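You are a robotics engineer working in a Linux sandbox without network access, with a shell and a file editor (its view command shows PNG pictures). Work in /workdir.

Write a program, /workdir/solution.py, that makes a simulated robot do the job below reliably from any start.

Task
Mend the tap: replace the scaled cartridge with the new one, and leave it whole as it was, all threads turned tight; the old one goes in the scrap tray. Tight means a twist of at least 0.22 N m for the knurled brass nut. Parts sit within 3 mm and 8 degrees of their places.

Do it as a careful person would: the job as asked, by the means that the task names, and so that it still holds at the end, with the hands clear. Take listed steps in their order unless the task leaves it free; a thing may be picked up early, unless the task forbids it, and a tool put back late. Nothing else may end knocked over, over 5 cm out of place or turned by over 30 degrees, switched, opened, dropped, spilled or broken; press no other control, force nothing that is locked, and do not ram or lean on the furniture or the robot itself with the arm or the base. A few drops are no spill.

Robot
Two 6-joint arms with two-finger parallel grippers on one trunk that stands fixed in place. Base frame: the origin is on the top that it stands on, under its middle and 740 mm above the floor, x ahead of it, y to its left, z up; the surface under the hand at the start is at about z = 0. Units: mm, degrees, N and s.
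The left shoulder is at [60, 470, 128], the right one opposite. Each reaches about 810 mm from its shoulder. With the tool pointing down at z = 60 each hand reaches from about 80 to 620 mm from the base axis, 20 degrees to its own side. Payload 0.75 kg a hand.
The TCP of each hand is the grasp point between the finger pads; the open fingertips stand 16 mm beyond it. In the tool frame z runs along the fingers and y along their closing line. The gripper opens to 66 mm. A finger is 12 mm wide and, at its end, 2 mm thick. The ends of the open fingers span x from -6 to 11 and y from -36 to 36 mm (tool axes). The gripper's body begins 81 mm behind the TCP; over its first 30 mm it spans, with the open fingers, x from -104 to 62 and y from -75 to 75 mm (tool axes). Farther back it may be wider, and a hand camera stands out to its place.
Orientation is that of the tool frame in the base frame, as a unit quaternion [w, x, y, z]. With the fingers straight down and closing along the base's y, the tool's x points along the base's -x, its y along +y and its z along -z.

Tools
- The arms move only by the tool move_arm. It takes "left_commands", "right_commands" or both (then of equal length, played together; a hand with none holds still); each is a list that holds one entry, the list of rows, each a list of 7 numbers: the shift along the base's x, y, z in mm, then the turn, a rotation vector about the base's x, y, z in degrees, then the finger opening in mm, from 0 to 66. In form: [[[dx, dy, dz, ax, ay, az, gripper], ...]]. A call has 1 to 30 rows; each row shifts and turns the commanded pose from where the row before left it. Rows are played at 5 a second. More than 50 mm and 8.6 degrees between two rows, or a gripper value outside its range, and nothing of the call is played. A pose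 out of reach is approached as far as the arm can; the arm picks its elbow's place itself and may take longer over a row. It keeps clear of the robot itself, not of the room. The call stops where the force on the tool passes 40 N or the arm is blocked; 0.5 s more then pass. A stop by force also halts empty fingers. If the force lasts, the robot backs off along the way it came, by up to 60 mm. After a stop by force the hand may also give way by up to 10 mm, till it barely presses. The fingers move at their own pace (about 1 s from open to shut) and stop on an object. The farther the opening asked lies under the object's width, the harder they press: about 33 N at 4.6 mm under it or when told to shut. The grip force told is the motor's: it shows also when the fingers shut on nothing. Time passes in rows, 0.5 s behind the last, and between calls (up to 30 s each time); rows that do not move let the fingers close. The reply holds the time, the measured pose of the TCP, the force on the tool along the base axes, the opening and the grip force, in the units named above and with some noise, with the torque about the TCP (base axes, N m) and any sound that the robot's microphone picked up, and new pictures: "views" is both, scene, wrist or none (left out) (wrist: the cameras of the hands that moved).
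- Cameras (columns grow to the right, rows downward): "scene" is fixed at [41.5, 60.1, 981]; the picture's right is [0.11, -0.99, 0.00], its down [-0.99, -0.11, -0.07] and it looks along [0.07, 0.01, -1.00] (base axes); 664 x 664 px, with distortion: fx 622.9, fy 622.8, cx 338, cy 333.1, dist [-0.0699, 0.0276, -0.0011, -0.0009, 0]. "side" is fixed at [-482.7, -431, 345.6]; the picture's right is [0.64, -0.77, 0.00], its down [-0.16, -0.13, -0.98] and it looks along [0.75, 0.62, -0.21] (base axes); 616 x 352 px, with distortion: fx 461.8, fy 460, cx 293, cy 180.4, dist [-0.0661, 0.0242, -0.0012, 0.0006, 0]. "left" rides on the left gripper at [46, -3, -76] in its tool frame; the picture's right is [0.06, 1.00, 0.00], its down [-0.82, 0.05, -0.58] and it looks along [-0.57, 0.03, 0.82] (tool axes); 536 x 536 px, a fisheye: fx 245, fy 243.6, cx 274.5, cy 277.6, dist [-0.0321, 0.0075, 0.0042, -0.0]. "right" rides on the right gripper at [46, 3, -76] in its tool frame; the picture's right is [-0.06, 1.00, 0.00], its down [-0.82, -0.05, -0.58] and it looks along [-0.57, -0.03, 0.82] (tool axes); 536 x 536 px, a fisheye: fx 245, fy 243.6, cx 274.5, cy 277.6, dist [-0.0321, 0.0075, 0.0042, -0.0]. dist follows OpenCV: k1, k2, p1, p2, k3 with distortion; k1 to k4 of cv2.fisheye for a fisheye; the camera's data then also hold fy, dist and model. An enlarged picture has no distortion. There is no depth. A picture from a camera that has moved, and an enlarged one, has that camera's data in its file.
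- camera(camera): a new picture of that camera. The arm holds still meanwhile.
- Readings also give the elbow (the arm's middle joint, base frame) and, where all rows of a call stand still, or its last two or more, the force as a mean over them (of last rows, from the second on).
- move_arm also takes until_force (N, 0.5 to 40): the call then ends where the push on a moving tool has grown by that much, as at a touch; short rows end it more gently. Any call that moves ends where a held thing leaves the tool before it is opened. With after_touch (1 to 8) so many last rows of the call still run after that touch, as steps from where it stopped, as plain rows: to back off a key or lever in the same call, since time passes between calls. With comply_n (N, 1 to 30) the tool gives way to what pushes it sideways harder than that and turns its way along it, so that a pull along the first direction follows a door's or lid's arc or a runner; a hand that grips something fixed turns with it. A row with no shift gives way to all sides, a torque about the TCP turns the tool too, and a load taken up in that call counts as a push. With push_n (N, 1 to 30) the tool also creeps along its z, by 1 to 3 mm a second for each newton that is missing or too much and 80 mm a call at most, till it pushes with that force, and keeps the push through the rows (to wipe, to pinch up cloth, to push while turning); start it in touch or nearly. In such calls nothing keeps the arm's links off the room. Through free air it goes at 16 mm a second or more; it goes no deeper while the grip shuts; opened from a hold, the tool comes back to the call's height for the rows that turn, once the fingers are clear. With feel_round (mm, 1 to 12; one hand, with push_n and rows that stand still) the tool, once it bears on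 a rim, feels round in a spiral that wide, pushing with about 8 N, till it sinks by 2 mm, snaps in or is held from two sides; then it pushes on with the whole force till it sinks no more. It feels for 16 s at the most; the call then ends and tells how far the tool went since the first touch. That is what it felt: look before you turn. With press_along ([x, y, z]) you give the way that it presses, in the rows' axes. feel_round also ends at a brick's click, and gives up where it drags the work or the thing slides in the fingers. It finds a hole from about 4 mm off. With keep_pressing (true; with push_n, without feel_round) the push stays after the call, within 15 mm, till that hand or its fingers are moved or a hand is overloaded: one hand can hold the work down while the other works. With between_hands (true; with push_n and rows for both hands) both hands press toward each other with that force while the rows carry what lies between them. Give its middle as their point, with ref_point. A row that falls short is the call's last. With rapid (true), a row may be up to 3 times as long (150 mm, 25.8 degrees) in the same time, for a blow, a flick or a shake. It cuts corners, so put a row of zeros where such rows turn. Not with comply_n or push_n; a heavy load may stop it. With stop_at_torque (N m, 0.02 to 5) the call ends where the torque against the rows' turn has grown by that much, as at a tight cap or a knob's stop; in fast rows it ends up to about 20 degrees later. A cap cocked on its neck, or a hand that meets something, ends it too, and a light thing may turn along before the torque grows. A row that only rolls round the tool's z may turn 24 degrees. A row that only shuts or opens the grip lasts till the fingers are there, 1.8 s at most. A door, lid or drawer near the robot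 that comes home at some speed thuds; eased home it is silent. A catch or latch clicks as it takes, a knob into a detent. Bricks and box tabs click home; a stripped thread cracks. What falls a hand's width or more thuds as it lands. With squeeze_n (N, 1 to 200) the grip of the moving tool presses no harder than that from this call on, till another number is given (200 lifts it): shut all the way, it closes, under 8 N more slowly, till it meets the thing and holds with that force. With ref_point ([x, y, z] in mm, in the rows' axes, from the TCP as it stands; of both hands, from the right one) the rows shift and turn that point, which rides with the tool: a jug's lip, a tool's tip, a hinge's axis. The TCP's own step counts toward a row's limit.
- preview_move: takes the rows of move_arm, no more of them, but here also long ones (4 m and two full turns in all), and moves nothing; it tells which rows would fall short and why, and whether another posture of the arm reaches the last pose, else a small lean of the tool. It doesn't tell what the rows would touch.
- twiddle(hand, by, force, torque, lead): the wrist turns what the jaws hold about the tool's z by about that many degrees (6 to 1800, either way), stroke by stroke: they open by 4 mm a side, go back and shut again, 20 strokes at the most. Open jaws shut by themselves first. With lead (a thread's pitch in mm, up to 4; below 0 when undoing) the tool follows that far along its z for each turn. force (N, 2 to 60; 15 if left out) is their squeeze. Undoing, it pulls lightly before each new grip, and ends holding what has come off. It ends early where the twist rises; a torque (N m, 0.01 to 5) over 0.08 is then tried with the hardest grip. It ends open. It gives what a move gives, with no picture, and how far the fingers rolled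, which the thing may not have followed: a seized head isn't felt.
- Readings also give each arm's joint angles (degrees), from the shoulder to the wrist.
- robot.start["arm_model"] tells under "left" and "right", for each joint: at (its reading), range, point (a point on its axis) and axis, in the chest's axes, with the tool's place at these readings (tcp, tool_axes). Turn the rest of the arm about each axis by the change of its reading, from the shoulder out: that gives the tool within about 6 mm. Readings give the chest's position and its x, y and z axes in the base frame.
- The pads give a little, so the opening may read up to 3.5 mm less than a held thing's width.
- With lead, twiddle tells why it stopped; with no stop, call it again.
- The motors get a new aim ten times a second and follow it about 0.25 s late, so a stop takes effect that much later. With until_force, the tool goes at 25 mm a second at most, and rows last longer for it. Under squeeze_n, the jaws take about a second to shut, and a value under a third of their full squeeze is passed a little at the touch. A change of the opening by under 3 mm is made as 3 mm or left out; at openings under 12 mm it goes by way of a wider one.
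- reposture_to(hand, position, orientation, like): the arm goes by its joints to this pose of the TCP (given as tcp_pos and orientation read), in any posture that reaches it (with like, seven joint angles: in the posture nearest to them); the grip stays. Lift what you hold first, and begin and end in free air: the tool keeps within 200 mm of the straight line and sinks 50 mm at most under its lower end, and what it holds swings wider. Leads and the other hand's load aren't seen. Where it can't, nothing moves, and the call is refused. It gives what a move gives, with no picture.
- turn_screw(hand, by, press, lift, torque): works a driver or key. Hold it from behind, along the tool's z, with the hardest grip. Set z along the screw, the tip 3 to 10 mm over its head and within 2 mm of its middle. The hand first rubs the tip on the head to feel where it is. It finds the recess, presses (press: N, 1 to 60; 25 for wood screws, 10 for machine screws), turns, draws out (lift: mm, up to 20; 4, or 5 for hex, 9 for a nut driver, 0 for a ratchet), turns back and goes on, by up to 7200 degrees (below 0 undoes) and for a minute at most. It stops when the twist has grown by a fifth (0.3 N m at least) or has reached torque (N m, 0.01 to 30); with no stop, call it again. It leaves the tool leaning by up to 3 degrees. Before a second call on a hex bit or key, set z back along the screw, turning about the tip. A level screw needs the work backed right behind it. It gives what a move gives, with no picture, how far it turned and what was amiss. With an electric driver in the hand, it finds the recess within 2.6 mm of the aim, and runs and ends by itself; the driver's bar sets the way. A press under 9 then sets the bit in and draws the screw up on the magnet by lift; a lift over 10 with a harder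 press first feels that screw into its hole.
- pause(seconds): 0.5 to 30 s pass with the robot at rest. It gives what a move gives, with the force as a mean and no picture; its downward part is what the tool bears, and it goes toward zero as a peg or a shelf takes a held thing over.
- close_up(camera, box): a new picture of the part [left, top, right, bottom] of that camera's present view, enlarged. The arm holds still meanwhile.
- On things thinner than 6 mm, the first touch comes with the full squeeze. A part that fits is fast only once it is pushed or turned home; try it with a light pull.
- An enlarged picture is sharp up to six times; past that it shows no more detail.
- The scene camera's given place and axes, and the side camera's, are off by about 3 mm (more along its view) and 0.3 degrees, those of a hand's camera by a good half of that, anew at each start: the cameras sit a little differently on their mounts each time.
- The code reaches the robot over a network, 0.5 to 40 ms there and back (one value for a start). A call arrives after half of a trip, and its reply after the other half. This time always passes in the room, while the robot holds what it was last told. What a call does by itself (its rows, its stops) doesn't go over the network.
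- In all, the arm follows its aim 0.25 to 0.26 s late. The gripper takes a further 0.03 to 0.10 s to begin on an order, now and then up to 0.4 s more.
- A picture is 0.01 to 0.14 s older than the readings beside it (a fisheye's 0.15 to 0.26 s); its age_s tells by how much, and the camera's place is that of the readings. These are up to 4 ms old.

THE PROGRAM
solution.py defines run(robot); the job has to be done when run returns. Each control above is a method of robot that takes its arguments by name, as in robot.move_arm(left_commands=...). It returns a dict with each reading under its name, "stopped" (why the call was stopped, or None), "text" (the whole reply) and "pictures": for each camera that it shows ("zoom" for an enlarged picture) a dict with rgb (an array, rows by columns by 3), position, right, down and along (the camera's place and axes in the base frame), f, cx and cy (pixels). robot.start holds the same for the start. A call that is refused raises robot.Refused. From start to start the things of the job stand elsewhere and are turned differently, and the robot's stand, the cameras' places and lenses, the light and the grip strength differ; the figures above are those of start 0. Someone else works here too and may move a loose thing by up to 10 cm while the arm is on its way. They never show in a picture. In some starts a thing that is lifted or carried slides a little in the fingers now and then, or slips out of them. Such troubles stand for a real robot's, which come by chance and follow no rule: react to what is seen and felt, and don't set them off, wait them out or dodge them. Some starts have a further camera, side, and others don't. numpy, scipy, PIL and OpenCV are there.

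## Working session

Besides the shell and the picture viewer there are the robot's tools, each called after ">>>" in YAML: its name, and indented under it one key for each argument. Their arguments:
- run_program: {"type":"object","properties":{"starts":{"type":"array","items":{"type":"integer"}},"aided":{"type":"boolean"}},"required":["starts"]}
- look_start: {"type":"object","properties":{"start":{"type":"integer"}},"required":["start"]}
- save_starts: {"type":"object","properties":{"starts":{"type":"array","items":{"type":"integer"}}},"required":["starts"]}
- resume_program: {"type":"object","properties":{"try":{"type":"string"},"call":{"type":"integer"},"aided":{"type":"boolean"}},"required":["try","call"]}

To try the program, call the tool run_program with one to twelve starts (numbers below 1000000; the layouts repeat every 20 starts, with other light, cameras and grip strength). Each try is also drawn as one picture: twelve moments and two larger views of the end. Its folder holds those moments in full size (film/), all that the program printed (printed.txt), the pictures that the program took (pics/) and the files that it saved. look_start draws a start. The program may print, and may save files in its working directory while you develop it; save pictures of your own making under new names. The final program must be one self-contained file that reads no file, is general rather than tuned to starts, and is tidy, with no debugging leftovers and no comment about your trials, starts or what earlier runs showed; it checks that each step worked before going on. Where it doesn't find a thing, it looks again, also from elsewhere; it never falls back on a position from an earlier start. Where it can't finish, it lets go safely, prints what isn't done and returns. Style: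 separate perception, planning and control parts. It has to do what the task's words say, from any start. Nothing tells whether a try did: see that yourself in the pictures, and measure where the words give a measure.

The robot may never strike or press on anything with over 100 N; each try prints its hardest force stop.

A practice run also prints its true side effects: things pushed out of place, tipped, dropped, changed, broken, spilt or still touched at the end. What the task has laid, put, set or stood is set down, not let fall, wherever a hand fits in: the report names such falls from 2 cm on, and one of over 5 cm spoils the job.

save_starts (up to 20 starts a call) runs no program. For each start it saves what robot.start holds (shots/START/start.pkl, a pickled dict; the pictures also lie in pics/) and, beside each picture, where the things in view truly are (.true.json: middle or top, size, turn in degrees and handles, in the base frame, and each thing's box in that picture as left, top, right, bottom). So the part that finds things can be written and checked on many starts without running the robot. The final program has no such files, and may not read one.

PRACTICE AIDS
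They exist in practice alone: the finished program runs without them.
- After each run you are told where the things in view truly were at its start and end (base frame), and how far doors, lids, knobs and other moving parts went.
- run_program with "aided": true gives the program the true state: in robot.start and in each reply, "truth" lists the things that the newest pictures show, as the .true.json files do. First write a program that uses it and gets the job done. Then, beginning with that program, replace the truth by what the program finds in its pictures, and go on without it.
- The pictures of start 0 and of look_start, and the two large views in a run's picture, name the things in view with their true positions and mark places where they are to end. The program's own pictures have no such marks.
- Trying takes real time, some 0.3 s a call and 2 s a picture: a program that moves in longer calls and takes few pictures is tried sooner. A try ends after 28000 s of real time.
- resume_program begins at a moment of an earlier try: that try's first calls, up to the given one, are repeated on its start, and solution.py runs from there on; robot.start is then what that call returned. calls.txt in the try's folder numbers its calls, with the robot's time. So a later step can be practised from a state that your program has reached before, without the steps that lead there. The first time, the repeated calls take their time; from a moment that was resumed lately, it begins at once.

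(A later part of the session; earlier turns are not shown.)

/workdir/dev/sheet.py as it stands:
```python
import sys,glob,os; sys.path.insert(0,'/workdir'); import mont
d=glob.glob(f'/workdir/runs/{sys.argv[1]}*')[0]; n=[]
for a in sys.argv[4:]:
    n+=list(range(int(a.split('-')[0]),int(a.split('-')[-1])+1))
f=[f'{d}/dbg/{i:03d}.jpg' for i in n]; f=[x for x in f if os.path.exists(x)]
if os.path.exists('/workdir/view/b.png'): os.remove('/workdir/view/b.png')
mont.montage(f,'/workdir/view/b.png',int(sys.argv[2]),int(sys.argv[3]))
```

```bash
cd /workdir; cat src/d1_view.py; ls runs/056_start141 | head -80; head -80 runs/056_start141/log.txt
```

```text
# ======================================================================================
# Perception
# ======================================================================================

# Colours as log(red / green) and log(blue / green), counted from those of the table top.
PALETTE = {"table": (0, 0), "grey": (0.2, 0.13), "beige": (0.36, -0.02), "wood": (0.48, -0.2),
           "brass": (0.42, -0.6), "red": (1.05, 0.09), "blue": (-0.3, 0.6)}


class View:
    """A picture, and how points project into it."""

    def __init__(self, picture):
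        self.rgb = picture["rgb"]
        self.pose = frame(picture["position"], [picture[k] for k in ("right", "down", "along")])
        self.focal = np.array([picture["f"], picture.get("fy", picture["f"])])
        self.centre = np.array([picture["cx"], picture["cy"]])
        self.lens, self.dist = picture.get("model"), picture.get("dist")
        self.size = np.array(self.rgb.shape[1::-1])
        self.table_colour = None
        self.blind = []  # wedges behind fingers, as inward normals of planes through the camera

    def pixels(self, local):
        """Where points that are given in the camera's frame show."""
        x, y, z = np.moveaxis(np.asarray(local, float), -1, 0)
        k = self.dist
        if self.lens == "fisheye":
            radius = np.hypot(x, y) + 1e-9
            angle = np.arctan2(radius, z)
            gain = angle * np.polyval([*k[::-1], 1], angle ** 2) / radius
            x, y = x * gain, y * gain
        else:
            x, y = x / np.maximum(z, 1e-3), y / np.maximum(z, 1e-3)
            if self.lens:
                r2 = np.minimum(x * x + y * y, 2)
                gain = np.polyval([k[4], k[1], k[0], 1], r2)
                x, y = (x * gain + 2 * k[2] * x * y + k[3] * (r2 + 2 * x * x),
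                        y * gain + 2 * k[3] * x * y + k[2] * (r2 + 2 * y * y))
        return np.stack([x, y], axis=-1) * self.focal + self.centre

    def shows(self, local):
        pixels = self.pixels(local)
        shown = (local[..., 2] > 10) & np.all((pixels > 3) & (pixels < self.size - 4), axis=-1)
        if self.lens == "fisheye":
            shown &= np.linalg.norm(pixels - self.centre, axis=-1) < self.size[0] / 2 - 8
        for normals in self.blind:
            shown &= np.any(local @ normals.T < 0, axis=-1)
        return shown

    def sample(self, image, points):
        """The values of an image where a grid of points shows; 0 where they do not."""
        local = carry(inverse(self.pose), points)
        pixels = np.where(self.shows(local)[..., None], self.pixels(local), -9)
        return cv2.remap(image, pixels.astype(np.float32), None, cv2.INTER_LINEAR)

    @cached_property
    def smooth(self):
        return cv2.GaussianBlur(self.rgb.astype(np.float32), (0, 0), 0.7)

    @cached_property
    def chroma(self):
        """Each pixel's colour as in the palette, and the logarithm of its brightness."""
        red, green, blue = cv2.split(np.log(cv2.GaussianBlur(self.smooth, (0, 0), 0.8) + 6))
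        return np.dstack([red - green, blue - green, green])

    @cached_property
    def shares(self):
        """For each colour of the palette, and for white, how much each pixel is of that colour."""
        chroma = self.chroma - self.table_colour
        miss = np.stack([np.square(chroma[..., :2] - colour).sum(axis=-1)
                         for colour in PALETTE.values()])
        weight = np.exp((miss.min(axis=0) - miss) / 0.012)
        shares = dict(zip(PALETTE, weight / weight.sum(axis=0)))
        shares["white"] = shares["grey"] * np.clip((chroma[..., 2] + 0.7) / 0.3, 0, 1)
        return shares

    def edge_maps(self, width):
        """For twelve directions: how near each pixel is to such an edge.

        An edge against the bare table counts twice.
        """
        light = np.log(cv2.GaussianBlur(self.smooth, (0, 0), 0.8) + 12)
        bare = cv2.GaussianBlur(self.share("table"), (0, 0), 1)
        return nearness_of_edges(500 * light, width) + nearness_of_edges(100 * bare, width)

    def share(self, colours):
        return sum(self.shares[name] for name in colours.split()).astype(np.float32)


def nearness_of_edges(image, width):
    """For twelve directions: how much nearer each pixel is to such an edge than is usual there."""
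    dx, dy = (np.atleast_3d(cv2.Sobel(image, cv2.CV_32F, *order)) for order in ((1, 0), (0, 1)))
    edges = cv2.Canny(dx.astype(np.int16), dy.astype(np.int16), 48, 96, L2gradient=True) > 0
    facing = np.angle(np.square(dx + 1j * dy).sum(axis=-1), deg=True) / 2
    maps = []
    for angle in range(0, 180, 15):
        others = np.uint8(~edges | (np.abs(wrap(facing - angle, 180)) > 15))
        away = np.minimum(cv2.distanceTransform(others, cv2.DIST_L2, 3), 99)
        near = np.exp(-0.5 * np.square(away / width))
        maps.append(near - 0.8 * cv2.GaussianBlur(near, (0, 0), 4 * width))
    return np.stack(maps)


def level_grid(centre, reach, step, z):
    """A square grid of points; its rows run along x and its columns along y."""
    span = step * np.arange(-int(reach / step), int(reach / step) + 1)
    x, y = np.meshgrid(centre[0] + span, centre[1] + span, indexing="ij")
    return np.stack([x, y, np.full_like(x, z, dtype=float)], axis=-1)


def table_colour(view):
    """The commonest colour where the view shows the table before the robot."""
    colours = view.sample(view.chroma, level_grid((100, 0), 330, 5, 0)).reshape(-1, 3)
    colours = colours[colours[:, 0] < -0.05]
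    if not len(colours):
        raise GiveUp("a camera does not show the table")
    colour = np.median(colours, axis=0)
    for radius in (0.2, 0.1, 0.06):
        miss = np.linalg.norm((colours - colour)[:, :2], axis=1)
        colour = np.median(colours[miss <= max(radius, miss.min())], axis=0)
    return colour


def search(view, thing, centre, reach, floor=0.0, allowed=None, yaws=()):
    """Where, within `reach` of `centre`, the colours fit the thing best: a score and a pose.

    A little of the thing may be out of sight without loss of score.
    """
    step = thing.extent / 30
    inner = level_grid((0, 0), thing.extent, step, 0)[..., :2]
    grids = [level_grid(centre, reach + thing.extent, step, floor + p.z) for p in thing.patches]
    whole = np.ones(view.rgb.shape[:2], np.float32)
    planes = [view.sample(np.dstack([view.share(patch.colours), whole]), grid)
              for patch, grid in zip(thing.patches, grids)]
    places = grids[0][..., :2]
    possible = np.linalg.norm(places - centre[:2], axis=-1) <= reach
    if allowed:
        possible &= allowed(places)
    best = (-np.inf, None)
    for yaw in yaws or thing.yaws:
        x, y = np.moveaxis(inner @ upright(yaw=yaw)[:2, :2], -1, 0)
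        score = np.where(possible, 0.0, -np.inf)
        for patch, plane in zip(thing.patches, planes):
            mask = patch.region(x, y).astype(np.float32)
            coloured, shown = cv2.split(cv2.filter2D(plane, -1, mask / mask.sum()))
            score += patch.weight * coloured / np.maximum(shown, 0.6)
        peak = np.unravel_index(score.argmax(), score.shape)
        if score[peak] > best[0]:
            best = (score[peak], upright(*places[peak], floor, yaw))
    return best


@dataclass
class Match:
    """A shape fitted to a view: its pose, how sharply that is known, and how well edges agree."""
    pose: np.ndarray
    information: np.ndarray
    support: float


def edges_across(view, pixels, normals, cues, reach):
    """The four clearest edges across each outline point: their offsets and their strengths."""
    limit = int(reach.max()) + 4
    offsets = np.arange(-limit, limit + 0.1, 0.5)
    across = pixels[:, None] + offsets[:, None] * normals[:, None]
    sideways = normals[:, None, ::-1] * [-1, 1]
    profile = np.mean([cv2.remap(view.smooth, (across + k * sideways).astype(np.float32), None,
                                 cv2.INTER_LINEAR, borderMode=cv2.BORDER_REPLICATE)
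                       for k in (-1.5, 0, 1.5)], axis=0)
    light = profile.mean(axis=-1) + 12
    fall = (profile[:, :-4] - profile[:, 4:]) / cv2.blur(light, (13, 1))[:, 2:-2, None]
    dimming = fall.mean(axis=-1)
    contrast = np.sqrt(dimming ** 2 + 6 * np.square(fall - dimming[..., None]).sum(axis=-1))
    tint = (profile / light[..., None] * TINTS[cues][:, None]).sum(axis=-1)
    response = np.select([cues[:, None] == ANY, cues[:, None] == DARK], [contrast, -dimming],
                         tint[:, :-4] - tint[:, 4:]).clip(0)
    before, here, after = response[:, :-2], response[:, 1:-1], response[:, 2:]
    offsets = offsets[3:-3]
    height = here * ((here > before) & (here >= after) & (np.abs(offsets) <= reach[:, None]))
    exact = offsets + 0.25 * np.clip((before - after) / (before - 2 * here + after - 1e-9), -1, 1)
    clearest = np.argsort(-height, axis=1)[:, :4]
    exact, height = (np.take_along_axis(values, clearest, axis=1) for values in (exact, height))
    return exact, height ** 2 / (height ** 2 + 0.07 ** 2)


def measure_outline(view, shape, placed, covariance, hiders, least_reach):
    """How the outline's points move with the pose, and the edges found across each of them."""
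    to_camera = inverse(view.pose) @ placed
    hiders = [(other, inverse(where) @ placed) for other, where in hiders]
    traced = shape.outline(inverse(to_camera)[:3, 3], hiders)
    shown = view.shows(carry(to_camera, traced[0]))
    if shown.sum() < 15:
        return None
    points, tangents, outward, cues = (column[shown] for column in traced)
    pixels = view.pixels(carry(to_camera, points))

    def image_of(direction):
        return (view.pixels(carry(to_camera, points + 0.01 * direction)) - pixels) / 0.01

    normals = unit(image_of(tangents)[:, ::-1] * [-1, 1])
    normals[(image_of(outward) * normals).sum(axis=1) < 0] *= -1
    by_shift = np.stack([(image_of(axis) * normals).sum(axis=1) for axis in np.eye(3)], axis=1)
    jacobian = np.c_[by_shift, np.radians(np.cross(points, by_shift))]
    reach = np.clip(2.5 * np.sqrt((jacobian @ covariance * jacobian).sum(axis=1)), least_reach, 30)
    return jacobian, *edges_across(view, pixels, normals, cues, reach)


def agree(jacobian, offsets, strengths, so_far, prior, changes, widths):
    """Draw each trial change of pose to the edges near it; give the best, with its quality."""
    def likelihood(width):
        miss = offsets - (changes @ jacobian.T)[..., None]
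        return strengths * np.exp(-0.5 * np.square(miss / width))

    for width in widths:
        near = likelihood(width)
        weight = near / (near.sum(axis=-1, keepdims=True) + 0.15) / max(width, 1) ** 2
        information = (jacobian.T * weight.sum(axis=-1)[:, None]) @ jacobian
        pull = (weight * offsets).sum(axis=-1) @ jacobian - prior @ so_far
        changes = np.linalg.solve(information + prior, pull[..., None])[..., 0]
    support = likelihood(widths[-1]).max(axis=-1)
    total = changes + so_far
    best = np.argmax(support.sum(axis=1) - (total @ prior * total).sum(axis=1))
    return changes[best], information[best], support[best].mean()


def match(view, shape, guess, covariance, hiders=()):
    """Fit a shape to the edges in a view, from a guess of its pose that is this uncertain."""
    prior, placed = np.linalg.inv(covariance), guess
    random = np.random.default_rng(0)
    for trials, least_reach, widths in ((60, 4, (6, 5, 4, 3, 3, 2, 2, 1.5, 1.5, 1, 1)),
                                        (10, 4, (2, 2, 1.5, 1, 1, 0.8, 0.8)),
                                        (0, 2.5, (1, 1, 0.8, 0.8, 0.8))):
        measured = measure_outline(view, shape, placed, covariance, hiders, least_reach)
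        if measured is None:
            return Match(guess, np.zeros((6, 6)), 0.0)
        changes = np.vstack([np.zeros(6), random.multivariate_normal(STILL, covariance, trials)])
        change, information, support = agree(*measured, six(inverse(guess) @ placed), prior,
                                             changes, widths)
        placed = placed @ from_six(change)
        covariance = np.linalg.inv(information / 25 + prior)
    return Match(placed, information, support)


calls.txt
dbg
film
film.png
log.pkl
log.txt
pics
printed.txt
replies.pkl
solution.py
trace.txt
find the things
   #0 t7 search leaflet (radial,330) s0.93 [341.3  89.3   0. ] y-96.0 t0.0
   #1 t7 search tap (radial,420) s0.79 [124.  -8.   0.] y-0.0 t0.0
   #2 t7 search scrap tray (radial,420) s0.98 [  73.7 -253.     0. ] y124.0 t0.0
   #3 t7 search new cartridge (radial,420) s0.87 [257.  -32.2   0. ] y-0.0 t0.0
   #4 t18 match FINGERS s0.79 [ 1.2 -0.4  4.5] y-0.2 t0.1 d[ 1.2 -0.4  4.5  0.1  0.  -0.2]
   #5 t18 search tap (fisheye,80) s0.84 [124.   8.   0.] y-6.0 t0.0
   #6 t18 match BOARD s0.93 [124.7  11.3   2.6] y-3.3 t0.8 d[ 0.3  3.3  2.6 -0.1 -0.8  2.7]
   #7 t18 match tap s0.72 [124.8  11.7   1.1] y-3.1 t1.2 d[ 0.   0.5 -1.5  1.3  0.5  0.2]
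   cal [-0.4 -1.3  1.   0.2  1.4 -0.4] [ 0.4  3.5 -3.1] [-0. -0. -0.] [123.3  -4.5   0. ] y-3.1 t0.0 res [ 0. -0.  0.] 0.0
   #8 t21 match tap s0.71 [126.1  -4.6  -0.6] y-3.2 t0.3 d[ 2.8  0.  -0.6 -0.3  0.2 -0.1]
   cal [-1.3 -1.2  1.   0.   1.3 -3.6] [ 0.4  3.5 -3.1] [-0. -0. -0.] [123.2  -3.1   0. ] y-0.8 t0.0 res [-0.2 -0.4  0.2] 0.4
   #9 t24 match tap s0.84 [124.3  -4.3   2.7] y-0.8 t0.3 d[ 1.  -1.2  2.7 -0.  -0.3 -0.1]
   cal [-1.3 -0.3  0.1  0.3  1.5 -3.7] [ 0.4  3.5 -3.1] [-0.5 -0.1 -0.2] [123.7   0.2   0. ] y-0.8 t0.0 res [ 0.1  0.3 -0.3] 0.9
   #10 t30 match tap s0.86 [125.   -2.    0.1] y-0.8 t0.1 d[ 1.4 -2.2  0.1 -0.1 -0.  -0.1]
   cal [-1.2 -0.3  0.2  0.2  1.4 -3.2] [ 0.4  3.5 -3.1] [ 0.  -0.4 -0.6] [123.6  -0.6   0. ] y-1.2 t0.0 res [-0.   0.3 -0.1] 1.1
take off the lever
   #11 t41 match FINGERS s0.69 [ 0.6 -0.1 -2.4] y0.1 t0.1 d[ 0.6 -0.1 -2.4 -0.1  0.   0.1]
   #12 t41 search tap (fisheye,80) s0.66 [111.6 -24.6   0. ] y6.0 t0.0
   #13 t41 match BOARD s0.81 [112.1 -24.   11.3] y3.2 t3.2 d[ 0.6  0.6 11.3 -1.1  3.  -2.8]
   #14 t41 match tap s0.72 [111.9 -25.5   8.5] y3.4 t3.4 d[-0.1 -1.4 -2.9 -2.  -1.7  0.1]
   cal [-2.2  0.2 -0.1 -1.9  2.7 -6.8] [-0.  0.  0.] [ 0.1  0.  -0. ] [123.6  -0.6   0. ] y-1.2 t0.0 res [ 0.1 -0.  -0. ] 0.1
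   #15 t44 match tap s0.69 [121.6  -2.6   1.4] y-0.9 t0.3 d[-1.9 -2.   1.4  0.1 -0.3  0.3]
   cal [-2.5 -0.1  0.5 -1.5  2.4 -7. ] [-0.  0.  0.] [ 0.6  0.4 -0. ] [123.6  -0.6   0. ] y-1.2 t0.0 res [ 1.2  0.5 -0.5] 1.2
   #16 t48 match tap s0.78 [131.1   2.6  -0.4] y-0.7 t0.1 d[ 7.5  3.3 -0.4  0.1  0.1  0.4]
   cal [-1.8  0.2  0.1 -1.8  2.1 -6.2] [-0.  0.  0.] [ 1.5 -0.5 -1. ] [123.6  -0.6   0. ] y-1.2 t0.0 res [-1.  -0.9  0.7] 2.1
   #17 t53 match tap s0.43 [131.1  -4.5   0.3] y0.7 t1.1 d[ 7.7 -3.7  0.3 -0.9  0.6  1.8]
   #18 t56 match lever s0.27 [126.1   1.1 114.5] y-3.8 t0.0 d[ 2.5  1.8 -2.5  0.  -0.  -2.6]
   #19 t56 match lever s0.37 [126.    1.6 113.5] y-0.7 t3.8 d[ 2.4  2.3 -3.5  0.2  3.8  0.4]
   #20 t56 match lever s0.36 [127.4   1.7 118.1] y-2.2 t3.9 d[ 3.8  2.4 -3.9 -1.9  3.4 -1.1]
   #21 t56 match lever s0.27 [127.3  -2.4 127. ] y-1.6 t2.8 d[ 3.8 -1.7  0.   1.1  2.6 -0.4]
   #22 t56 match lever s0.27 [128.   -1.2 132.4] y0.0 t4.6 d[ 4.4 -0.4  0.4 -0.2  4.6  1.2]
   #23 t56 match lever s0.30 [125.9  -0.2 140.8] y-0.6 t6.0 d[ 2.4  0.4  3.8 -1.8  5.7  0.5]
  the lever does not show on the tap
    c29 set_fingers[60.6] x1 [122.9  -0.6 188.8] y-91 o61.2 M-0.06
    c31 set_fingers[81.2] x1 [122.9  -0.6 190.5] y-91 o66.1 M-0.06
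   #24 t62 match lever s0.26 [125.3   2.1 115.6] y-1.8 t0.2 d[ 1.7  2.8 -1.4 -0.   0.2 -0.7]
   #25 t62 match lever s0.47 [125.2   3.2 120.2] y-0.2 t8.7 d[1.6 3.9 3.2 1.  8.6 1. ]
   #26 t62 match lever s0.41 [125.4   2.8 120.9] y-1.6 t6.8 d[ 1.7  3.4 -1.1 -2.4  6.4 -0.6]
   #27 t62 match lever s0.46 [126.3   2.4 128.6] y-1.3 t5.6 d[ 2.6  3.1  1.6 -3.6  4.2 -0.3]
   #28 t62 match lever s0.38 [126.4   0.2 129.7] y-1.6 t5.4 d[ 2.8  0.9 -2.3 -4.4  3.2 -0.6]
   #29 t62 match lever s0.39 [126.5   0.  130.2] y-2.0 t6.2 d[ 3.   0.7 -6.8 -5.7  2.4 -0.9]
   #30 t80 !! likeness lever at [123.6  -0.6 100. ] s0.22 mid[129.8   7.1 126.8] t14
   #31 t116 !! likeness lever at [123.6  -0.6  20. ] s0.10 mid[155.3  16.1  20.3] t158
   #32 t162 !! likeness lever at [-48.4 -64.6  20. ] s0.18 mid[-16.9 -34.6  19.5] t63
   #33 t196 !! likeness lever at [ 451.6 -196.6   20. ] s-0.01 mid[ 484.6 -126.6   51.4] t74
   #34 t233 !! likeness lever at [51.6 43.4 20. ] s0.06 mid[18.1 34.1 38.7] t57
   #35 t270 !! likeness lever at [-100.4  -36.6   20. ] s0.08 mid[-27.4 -21.6  32.8] t117
   #36 t323 !! likeness lever at [123.6 -96.6  20. ] s-0.07 mid[157.3 -51.1   7.1] t70
   #37 t371 !! likeness lever at [91.6 87.4 20. ] s0.03 mid[129.6  63.9  34.6] t125
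   #38 t425 !! likeness lever at [-48.4  67.4  20. ] s0.08 mid[ 3.6 34.6 27.7] t63
   #39 t461 !! likeness lever at [-212.4   23.4   20. ] s0.08 mid[-218.9   -9.4    9.1] t79
   #40 t527 !! likeness lever at [-92.4  31.4  20. ] s-0.03 mid[-35.7 -21.4  31.5] t21
   #41 t559 !! likeness lever at [ 83.6 379.4  20. ] s0.04 mid[ 91.1 376.4  28.1] t61
   #42 t614 !! likeness lever at [119.6 159.4  20. ] s0.11 mid[117.3  87.4  43.3] t166
   #43 t657 !! likeness lever at [311.6 -92.6  20. ] s0.15 mid[329.6 -90.6  22.4] t85
Stopped: the lever is nowhere to be seen. Not done: take off the lever; take off the dome cover; take off the nut; take off the ring; put the scaled cartridge into the scrap tray; fit the new cartridge; fit the ring; fit the nut; fit the dome cover; fit the lever; move the hands clear.
    c130 set_fingers[66.0] x1 [313.3 -93.2 159.1] y-60 o66.1 M0.04
    c132 set_fingers[86.1] x1 [312.5 -94.2 159.1] y-60 o66.1 M0.03
```

```bash
cd /workdir; python dev/sheet.py 056_start141 3 500 11 14 15 16 17 18; ls runs/056_start141/dbg | head -30; grep -h "match FINGERS" runs/05[0-6]_*/log.txt | awk '{print $5, $6,$7,$8,$9}' | sort | awk 'NR<=25'
```

```text
000.jpg
001.jpg
002.jpg
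003.jpg
004.jpg
005.jpg
006.jpg
007.jpg
008.jpg
009.jpg
010.jpg
011.jpg
012.jpg
013.jpg
014.jpg
015.jpg
016.jpg
017.jpg
018.jpg
019.jpg
020.jpg
021.jpg
022.jpg
023.jpg
024.jpg
025.jpg
026.jpg
027.jpg
028.jpg
029.jpg
s0.65 [-0.9 -1.2 -0.6] y-0.1
s0.67 [-2.7 -1.3 1.1] y-0.0
s0.69 [ 0.6 -0.1 -2.4]
s0.70 [-0.3 0.6 -0.6] y-0.1
s0.72 [ 0.6 -1.1 -2.8]
s0.72 [ 1.5 -1. -1.6]
s0.72 [-0.4 -1.8 -0.7] y0.1
s0.73 [ 2.2 0.5 -2.7]
s0.74 [ 0.4 -1.5 -2.9]
s0.75 [-0.8 0.4 2.3] y-0.1
s0.75 [-2.5 -0.7 0.6] y0.1
s0.75 [-2.5 -0.7 0.6] y0.1
s0.75 [0.1 2. 1. ]
s0.76 [2. 0.3 0. ]
s0.77 [-0.4 -0.1 0.7] y0.2
s0.77 [-1.1 2.1 1.3] y0.0
s0.78 [ 1.6 -0.1 0.4]
s0.78 [ 1.7 0.1 -2.1]
s0.78 [-1.1 0.9 0.8] y0.1
s0.79 [ 1.2 -0.4 4.5]
s0.81 [-0.7 0.2 3.2] y0.1
s0.82 [-2.6 -1.8 0.8] y0.1
s0.83 [-0.4 -1.8 -0.7] y0.0
s0.83 [-0.8 -1.5 -2. ]
s0.83 [-0.9 -1.7 1.9] y0.0
```

View /workdir/view/b.png

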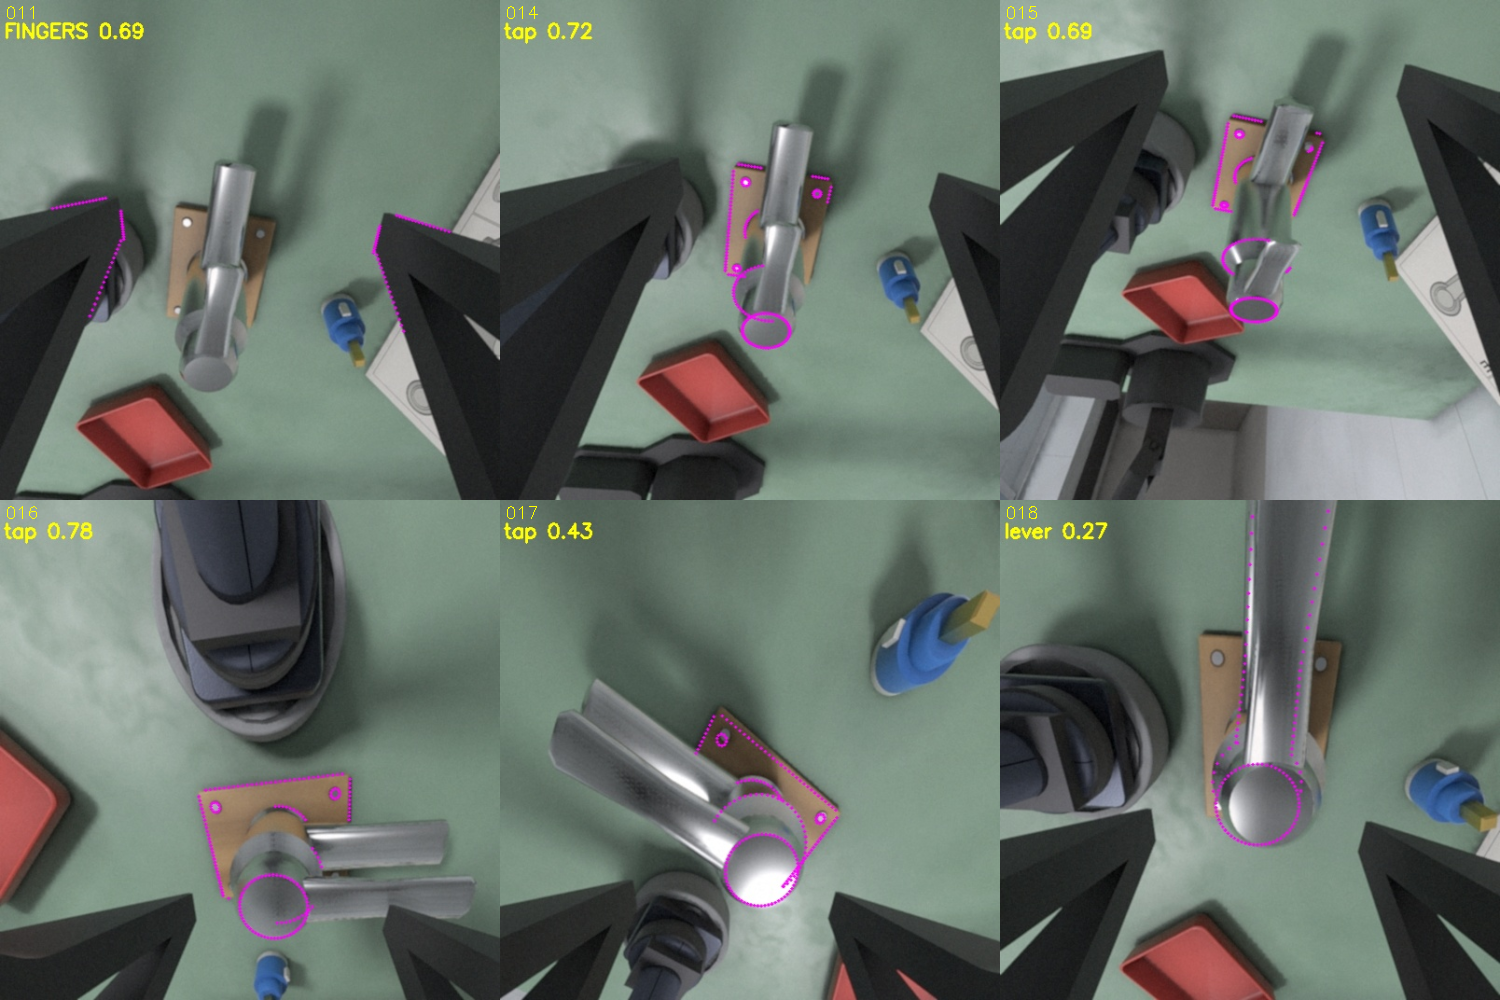

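```bash
cd /workdir; cat dev/dr.py; cat build.py; ls dev | head -100; cat dev/dbg.py 2>/dev/null | head -150
```

```text
from tools import *
def drops(pat='037'):
    out=[]
    for d in sorted(glob.glob(f'/workdir/runs/{pat}*')):
        for e in pickle.load(open(d+'/drops.pkl','rb')):
            e['run']=d.split('start')[-1]; out.append(e)
    return out
def vw(d): return view_of({'view':d})
def bgr(v,g=.75): return (255*(v.rgb[...,::-1]/255.)**g).astype(np.uint8)
import sys,glob
s=''.join(open(f).read() for f in sorted(glob.glob('/workdir/src/*.py'))).rstrip('\n')+'\n'
open('/workdir/dev/sol.py','w').write(s)
a=sys.argv[1:]
if a:
    res=(glob.glob(f'/workdir/runs/{a[1]}*')[0]+'/replies.pkl',int(a[2])) if len(a)>2 else None
    s+=f'\n\n_RESUME={res!r}\n'+''.join(open(f'/workdir/dev/{t}.py').read() for t in a[0].split('+'))
open('/workdir/solution.py','w').write(s)
__pycache__
base.py
bfit.py
cal4.pkl
dbg.py
dr.py
drop.py
e.py
ed.py
efit.py
ex.py
ex20.py
ex21.py
ex22.py
ex23.py
ex24.py
ex25.py
ex26.py
ex27.py
ex28.py
ex29.py
ex5.py
ex6.py
f1.py
f2.py
f3.py
f4.py
fall.py
fall2.py
fall3.py
k1.py
k2.py
k3.py
k4.pkl
k4.py
like1.py
like2.py
like3.py
like4.py
models.py
moved.py
peek.py
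plan1.py
plan2.py
plan3.py
plan4.py
plan5.py
pv.py
rec.py
rec0.py
resc.sh
sh.py
sheet.py
sol.py
sum.py
sup.py
t1.py
t10.py
t11.py
t12.py
t13.pkl
t13.py
t2.py
t3.py
t4.py
t5.py
t6.py
t7.py
t8.py
t9.py
tools.py
trunk1.py
x1.py
x2.py
x3.py
x4.py
import pickle as _pk, os as _os, time as _time, sys as _sys
np.set_printoptions(precision=1,suppress=True,linewidth=170)
_N={}; _LOG=[]; _ST={'robot':None,'truth':None,'t':0,'calls':0,'n':0}
for _k,_v in list(globals().items()):
    if isinstance(_v,Part): _N[id(_v.shape)]=_N[id(_v.contour)]=_v.name
    elif isinstance(_v,Shape): _N[id(_v)]=_k
def _overlay(view,shape,placed,hid,txt):
    im=(255*(view.rgb[...,::-1]/255.)**.8).astype(np.uint8).copy()
    if shape is not None and placed is not None:
        tc=inverse(view.pose)@placed; P=shape.outline(inverse(tc)[:3,3],[(o,inverse(w)@placed) for o,w in hid])[0]; L=carry(tc,P); L=L[view.shows(L)]
        for u in view.pixels(L): cv2.circle(im,tuple(np.round(u*8).astype(int).tolist()),9,(255,0,255),-1,cv2.LINE_AA,3)
    elif placed is not None:
        u=view.pixels(carry(inverse(view.pose),placed[:3,3])); cv2.circle(im,tuple(np.clip(u,-999,999).astype(int).tolist()),8,(255,0,255),1)
    cv2.putText(im,txt,(4,40),0,.7,(0,255,255),2); _os.makedirs('dbg',exist_ok=True); cv2.imwrite(f"dbg/{_ST['n']:03d}.jpg",im); _ST['n']+=1
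def _vd(view): return dict(rgb=cv2.imencode('.png',view.rgb)[1],**{k:v for k,v in view.__dict__.items() if k not in('rgb','smooth','chroma','shares')})
def _tr(name):
    key={'new cartridge':'cartridge','scaled cartridge':'scaled','dome cover':'dome'}.get(name,name)
    for t in _ST['truth'] or []:
        if 'centre' in t and (t['name']==key if key=='cartridge' else key in t['name'] and key!='tap'): return f" true {t['centre'][:2]} z{t['foot_top_z'][0]} y{t['yaw']} t{t['tilt']}"
    return ''
def _p(M): return f"{M[:3,3]} y{yaw_of(M):.1f} t{tilt_of(M):.1f}"
_match=match
def match(view,shape,guess,cov,hiders=()):
    m=_match(view,shape,guess,cov,hiders); name=_N.get(id(shape),'tap')
    print(f"   #{_ST['n']} t{_ST['t']:.0f} match {name} s{m.support:.2f} {_p(m.pose)} d{six(inverse(guess)@m.pose)}{_tr(name)}")
    _LOG.append(dict(n=_ST['n'],kind='match',name=name,view=_vd(view),guess=guess,cov=cov,pose=m.pose,support=m.support,hiders=[(_N.get(id(s)),p) for s,p in hiders],truth=_ST['truth'],by=_sys._getframe(1).f_code.co_name))
    _overlay(view,shape,m.pose,hiders,f"{name} {m.support:.2f}"); return m
_search=search
def search(view,thing,centre,reach,*a,**k):
    s,p=_search(view,thing,centre,reach,*a,**k)
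    print(f"   #{_ST['n']} t{_ST['t']:.0f} search {thing.name} ({view.lens},{reach}) s{s:.2f} {p is not None and _p(p)}{_tr(thing.name)}")
    _LOG.append(dict(n=_ST['n'],kind='search',name=thing.name,view=_vd(view),centre=centre,reach=reach,pose=p,score=s,truth=_ST['truth']))
    _overlay(view,None,p,(),f"{thing.name} {s:.2f}"); return s,p
_find=Likeness.find
def _dfind(self,on_tap):
    s,p=_find(self,on_tap)
    print(f"   #{_ST['n']} t{_ST['t']:.0f} !! likeness {self.part.name} at {self.point} s{s:.2f} mid{carry(p,self.part.middle)} t{tilt_of(p):.0f}{_tr(self.part.name)}")
    _LOG.append(dict(n=_ST['n'],kind='likeness',name=self.part.name,views=[_vd(v) for v in self.views],point=self.point,pose=p,score=s,hiders=[(_N.get(id(a)),b) for a,b in self.hiders],truth=_ST['truth']))
    _overlay(self.views[0],self.part.contour,p,self.hiders,f"like {self.part.name} {s:.2f}"); return s,p
Likeness.find=_dfind
_swing=Crew.swing_in
def _dswing(self,hand,ways):
    t=_swing(self,hand,ways); print(f"    c{_ST['calls']} t{_ST['t']:.0f} !! swing_in {hand.side} "+('NONE' if t is None else f"{t[:3,3]} y{yaw_of(t):.0f} lean{lean_of(t):.0f}"+(f" left{tilt_of(t@hand.held):.0f}" if hand.load else ''))); return t
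Crew.swing_in=_dswing
_can=Hand.can_follow
def _dcan(self,poses):
    r=_can(self,poses)
    if not r: print('    !! preview:',_REC[-1][1]['text'][:200])
    return r
Hand.can_follow=_dcan
_lug=find_lug
def find_lug(view,placed):
    r=_lug(view,placed); print(f"   lug {r is not None and yaw_of(r):.0f}{_tr('new cartridge')}"); return r
_cal=Arm.calibrate
def _calibrate(self,view,seen,tap,dev):
    p=_cal(self,view,seen,tap,dev); r,into,w=self.sightings[-1]
    res=[carry(into@inverse(self.forward(r+self.offsets)@self.mount)@p,[0,0,110])-[0,0,110] for r,into,w in self.sightings]
    print('   cal',self.offsets,six(inverse(self.given_mount)@self.finger_mount)[:3],six(inverse(self.finger_mount)@self.mount)[:3],_p(p),'res',res[-1],f'{np.abs(res).max():.1f}'); return p
Arm.calibrate=_calibrate
def _wrap(cls,name):
    f=getattr(cls,name)
    def g(self,*a,**k):
        c=_ST['calls']
        try: return f(self,*a,**k)
        finally:
            ex=f" under {(self.pose@self.held)[:3,3]}" if self.load else ''
            if name=='settle': ex=f" miss {step_between(self.pose,a[0])}"
            print(f"    c{_ST['calls']} {name}{[round(float(x),1) for x in a if np.isscalar(x)] or ''} x{_ST['calls']-c} {self.pose[:3,3]} y{yaw_of(self.pose):.0f} o{self.opening} M{-self.torque:.2f}{ex}")
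    setattr(cls,name,g)
for _n in('settle','touch_down','stir','roll','set_fingers'): _wrap(Hand,_n)
def _pack(rep):
    rep=dict(rep); rep['pictures']={k:{**p,'rgb':cv2.imencode('.png',p['rgb'])[1]} for k,p in (rep.get('pictures') or {}).items()}; return rep
def _unpack(rep):
    rep=dict(rep); rep['pictures']={k:{**p,'rgb':cv2.imdecode(p['rgb'],1)} for k,p in rep['pictures'].items()}; return rep
_REC=[]
class _Robot:
    def __init__(s,r):
        s.r=r; s.start=r.start; s.Refused=r.Refused; s.old=[]; s.f=open('trace.txt','w',buffering=1)
        if _RESUME:
            s.old=_pk.load(open(_RESUME[0],'rb'))[:_RESUME[1]+1]; s.start=_unpack(s.old[0][1])
            if s.old[-1][0]=='move_arm': s.old[-1]=('move_arm',_pack({**s.old[-1][1],**r.start,'pictures':{}}))
        _REC.append(('start',_pack(s.start)))
    def __getattr__(s,n):
        def f(**k):
            _ST['calls']+=1; c=_ST['calls']
            if c<len(s.old):
                assert s.old[c][0]==n,(c,n,s.old[c][0]); rep=_unpack(s.old[c][1])
            else: rep=getattr(s.r,n)(**k)
            _REC.append((n,_pack(rep))); _ST['t']=rep.get('time',_ST['t'])
            if rep.get('pictures'): _ST['truth']=rep.get('truth')
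            o={a:b for a,b in k.items() if 'commands' not in a}
            for h in('left','right'):
                if h+'_commands' in k and n=='move_arm':
                    R=np.array(k[h+'_commands'][0]); print(f"c{c} t{_ST['t']} {h[0]} n{len(R)} {R.sum(0)[:6]} w{R[-1,6]:.0f} {o or ''} -> {np.array(rep[h+'_tcp_pos'])} F{np.array(rep[h+'_wrist_force'])} Mz{rep[h+'_wrist_torque'][2]} o{rep[h+'_opening']} {rep.get('stopped') or ''} {rep.get('heard') or ''}",file=s.f)
            if rep.get('stopped') or rep.get('heard'): print(f"    c{c} t{_ST['t']} !! {rep.get('stopped')} / {rep.get('heard')}",o)
            return rep
        return f
_run=run
def run(robot):
    out=_sys.stdout; _sys.stdout=open('log.txt','w',buffering=1)
    try: _run(_Robot(robot))
    except Exception:
        import traceback; traceback.print_exc(file=_sys.stdout)
    finally:
        _sys.stdout=out; _pk.dump(_LOG,open('log.pkl','wb')); _pk.dump(_REC,open('replies.pkl','wb'))
        L=open('log.txt').read().splitlines(); S=[l for l in L if not l.startswith('   ') and (l.startswith(' ') or not l.startswith(('take','fit','put','find','move')))]
        print('\n'.join(S[-12:]))
_attempt0=Mender.attempt
def _dattempt(self,step):
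    try: return _attempt0(self,step)
    except GiveUp: raise
    except Exception:
        import traceback; traceback.print_exc(file=_sys.stdout); raise
Mender.attempt=_dattempt
```

```bash
cd /workdir; cat src/a_head.py; grep -n "FINGERS" -B2 -A12 src/c2_things.py | head -80; grep -n "def best_match" -A8 src/*.py
```

```text
"""Mend the tap.

The lever, the dome cover, the nut and the ring are taken off and stood on the table, the scaled
cartridge is set into the scrap tray, the new one is put in with its lug in the slot, and the
other parts go back in reverse order.

Lengths are in mm and angles in degrees. A pose is a 4 x 4 matrix.
"""
from contextlib import suppress
from dataclasses import dataclass, field
from functools import cached_property, partial
from itertools import chain, islice, product
from operator import itemgetter

import cv2
import numpy as np
from scipy.optimize import least_squares
from scipy.spatial.transform import Rotation


class Mishap(Exception):
    """A step did not work out; it may be tried again."""


class NoWay(Mishap):
    """A hand cannot be brought to a place."""


class GiveUp(Exception):
    """The job cannot be finished."""


# ======================================================================================
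# Geometry
# ======================================================================================

DOWN = np.diag([-1.0, 1.0, -1.0, 1.0])  # the tool with its fingers straight down, at yaw 0
STILL = np.zeros(6)  # neither a shift nor a turn
SCORE = itemgetter(0)  # by which options, each a tuple that begins with its score, are ranked


def pose(position=(0, 0, 0), turn=(0, 0, 0)):
    """The pose with this position and this rotation vector."""
    matrix = np.eye(4)
    matrix[:3, :3] = cv2.Rodrigues(np.radians(np.asarray(turn, float)))[0]
    matrix[:3, 3] = position
    return matrix


def upright(x=0.0, y=0.0, z=0.0, yaw=0.0):
    return pose((x, y, z), (0, 0, yaw))


def unit(vectors):
    return vectors / (np.linalg.norm(vectors, axis=-1, keepdims=True) + 1e-12)


def inverse(matrix):
    return np.linalg.inv(matrix)


def carry(matrix, points):
    """Points given in the frame `matrix`, in the frame that it is given in."""
    return np.asarray(points, float) @ matrix[:3, :3].T + matrix[:3, 3]


def turn_of(matrix):
    return Rotation.from_matrix(matrix[:3, :3]).as_rotvec(degrees=True)


def six(matrix):
    """Position and rotation vector in one array."""
    return np.r_[matrix[:3, 3], turn_of(matrix)]


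def from_six(values):
    return pose(values[:3], values[3:])


def step_between(start, end):
    """The shift and the turn, both in base axes, that lead from one pose to the other."""
    return np.r_[end[:3, 3] - start[:3, 3], turn_of(end[:3, :3] @ start[:3, :3].T)]


def stepped(start, step):
    end = pose(turn=step[3:]) @ start
    end[:3, 3] = start[:3, 3] + step[:3]
    return end


def yaw_of(matrix):
    """The heading of a frame, upright or pointing down, taken from its y axis."""
    return np.degrees(np.arctan2(-matrix[0, 1], matrix[1, 1]))


def tilt_of(matrix):
    return np.degrees(np.arccos(np.clip(matrix[2, 2], -1, 1)))


def lean_of(tool):
    """How far a tool is from pointing straight down."""
    return tilt_of(tool @ DOWN)


def distance(one, other):
    """How far apart two poses are in plan."""
    return np.linalg.norm(one[:2, 3] - other[:2, 3])


def levelled(matrix):
    return upright(*matrix[:3, 3], yaw_of(matrix))


def wrap(angle, period=360.0):
    return (angle + period / 2) % period - period / 2


def circle(count):
    """Unit vectors evenly spread round the z axis."""
    angle = np.linspace(0, 2 * np.pi, count, endpoint=False)
    return np.c_[np.cos(angle), np.sin(angle), np.zeros(count)]


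def spread(*deviations):
    """The covariance of independent errors of these sizes."""
    return np.diag(np.square(np.array(deviations, float)))


def frame(position, axes):
    """The pose whose x, y and z axes are the rows of `axes`, made exactly square."""
    left, _, right = np.linalg.svd(np.array(axes, float).T)
    matrix = pose(position)
    matrix[:3, :3] = left @ right
    return matrix


120-
121-# The outline of the open fingers as a hand's camera sees it, in the tool frame.
122:FINGERS = Shape([line for s in (-1, 1) for line in (
123-    Line((9.1, s * 35.46, 14), (11.94, s * 41.47, 0), (1, 0, 1), DARK, count=16),
124-    Line((-2.5, s * 33, 15.4), (5, s * 33, 16.2), (0, -s, 0), DARK),
125-    Line((-1.7, s * 33, 13), (-6.1, s * 33, -12), (0, -s, 0), DARK, count=16))])
126-
127-
128-def finger_wedges(opening):
129-    """For each finger: three edges that enclose it in the picture, and a point between them."""
130-    edges = np.array([[(13.5, 8, 0), (10, 0, 16)], [(9, -0.7, 17), (-4, -0.7, 17)],
131-                      [(-4, -0.7, 13), (-7, -0.7, -12)]])
132-    return [((edges + [0, opening / 2, 0]) * [1, s, 1], np.array([3, s * (opening / 2 + 4), 5]))
133-            for s in (-1, 1)]
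134-
src/d2_lug.py:1:def best_match(view, shape, guesses, covariance, hiders=()):
src/d2_lug.py-2-    """The best fit from several guesses; a clear one ends the search."""
src/d2_lug.py-3-    best = None
src/d2_lug.py-4-    for guess in guesses:
src/d2_lug.py-5-        seen = match(view, shape, guess, covariance, hiders)
src/d2_lug.py-6-        if best is None or seen.support > best.support:
src/d2_lug.py-7-            best = seen
src/d2_lug.py-8-        if best.support > 0.8:
src/d2_lug.py-9-            break
```

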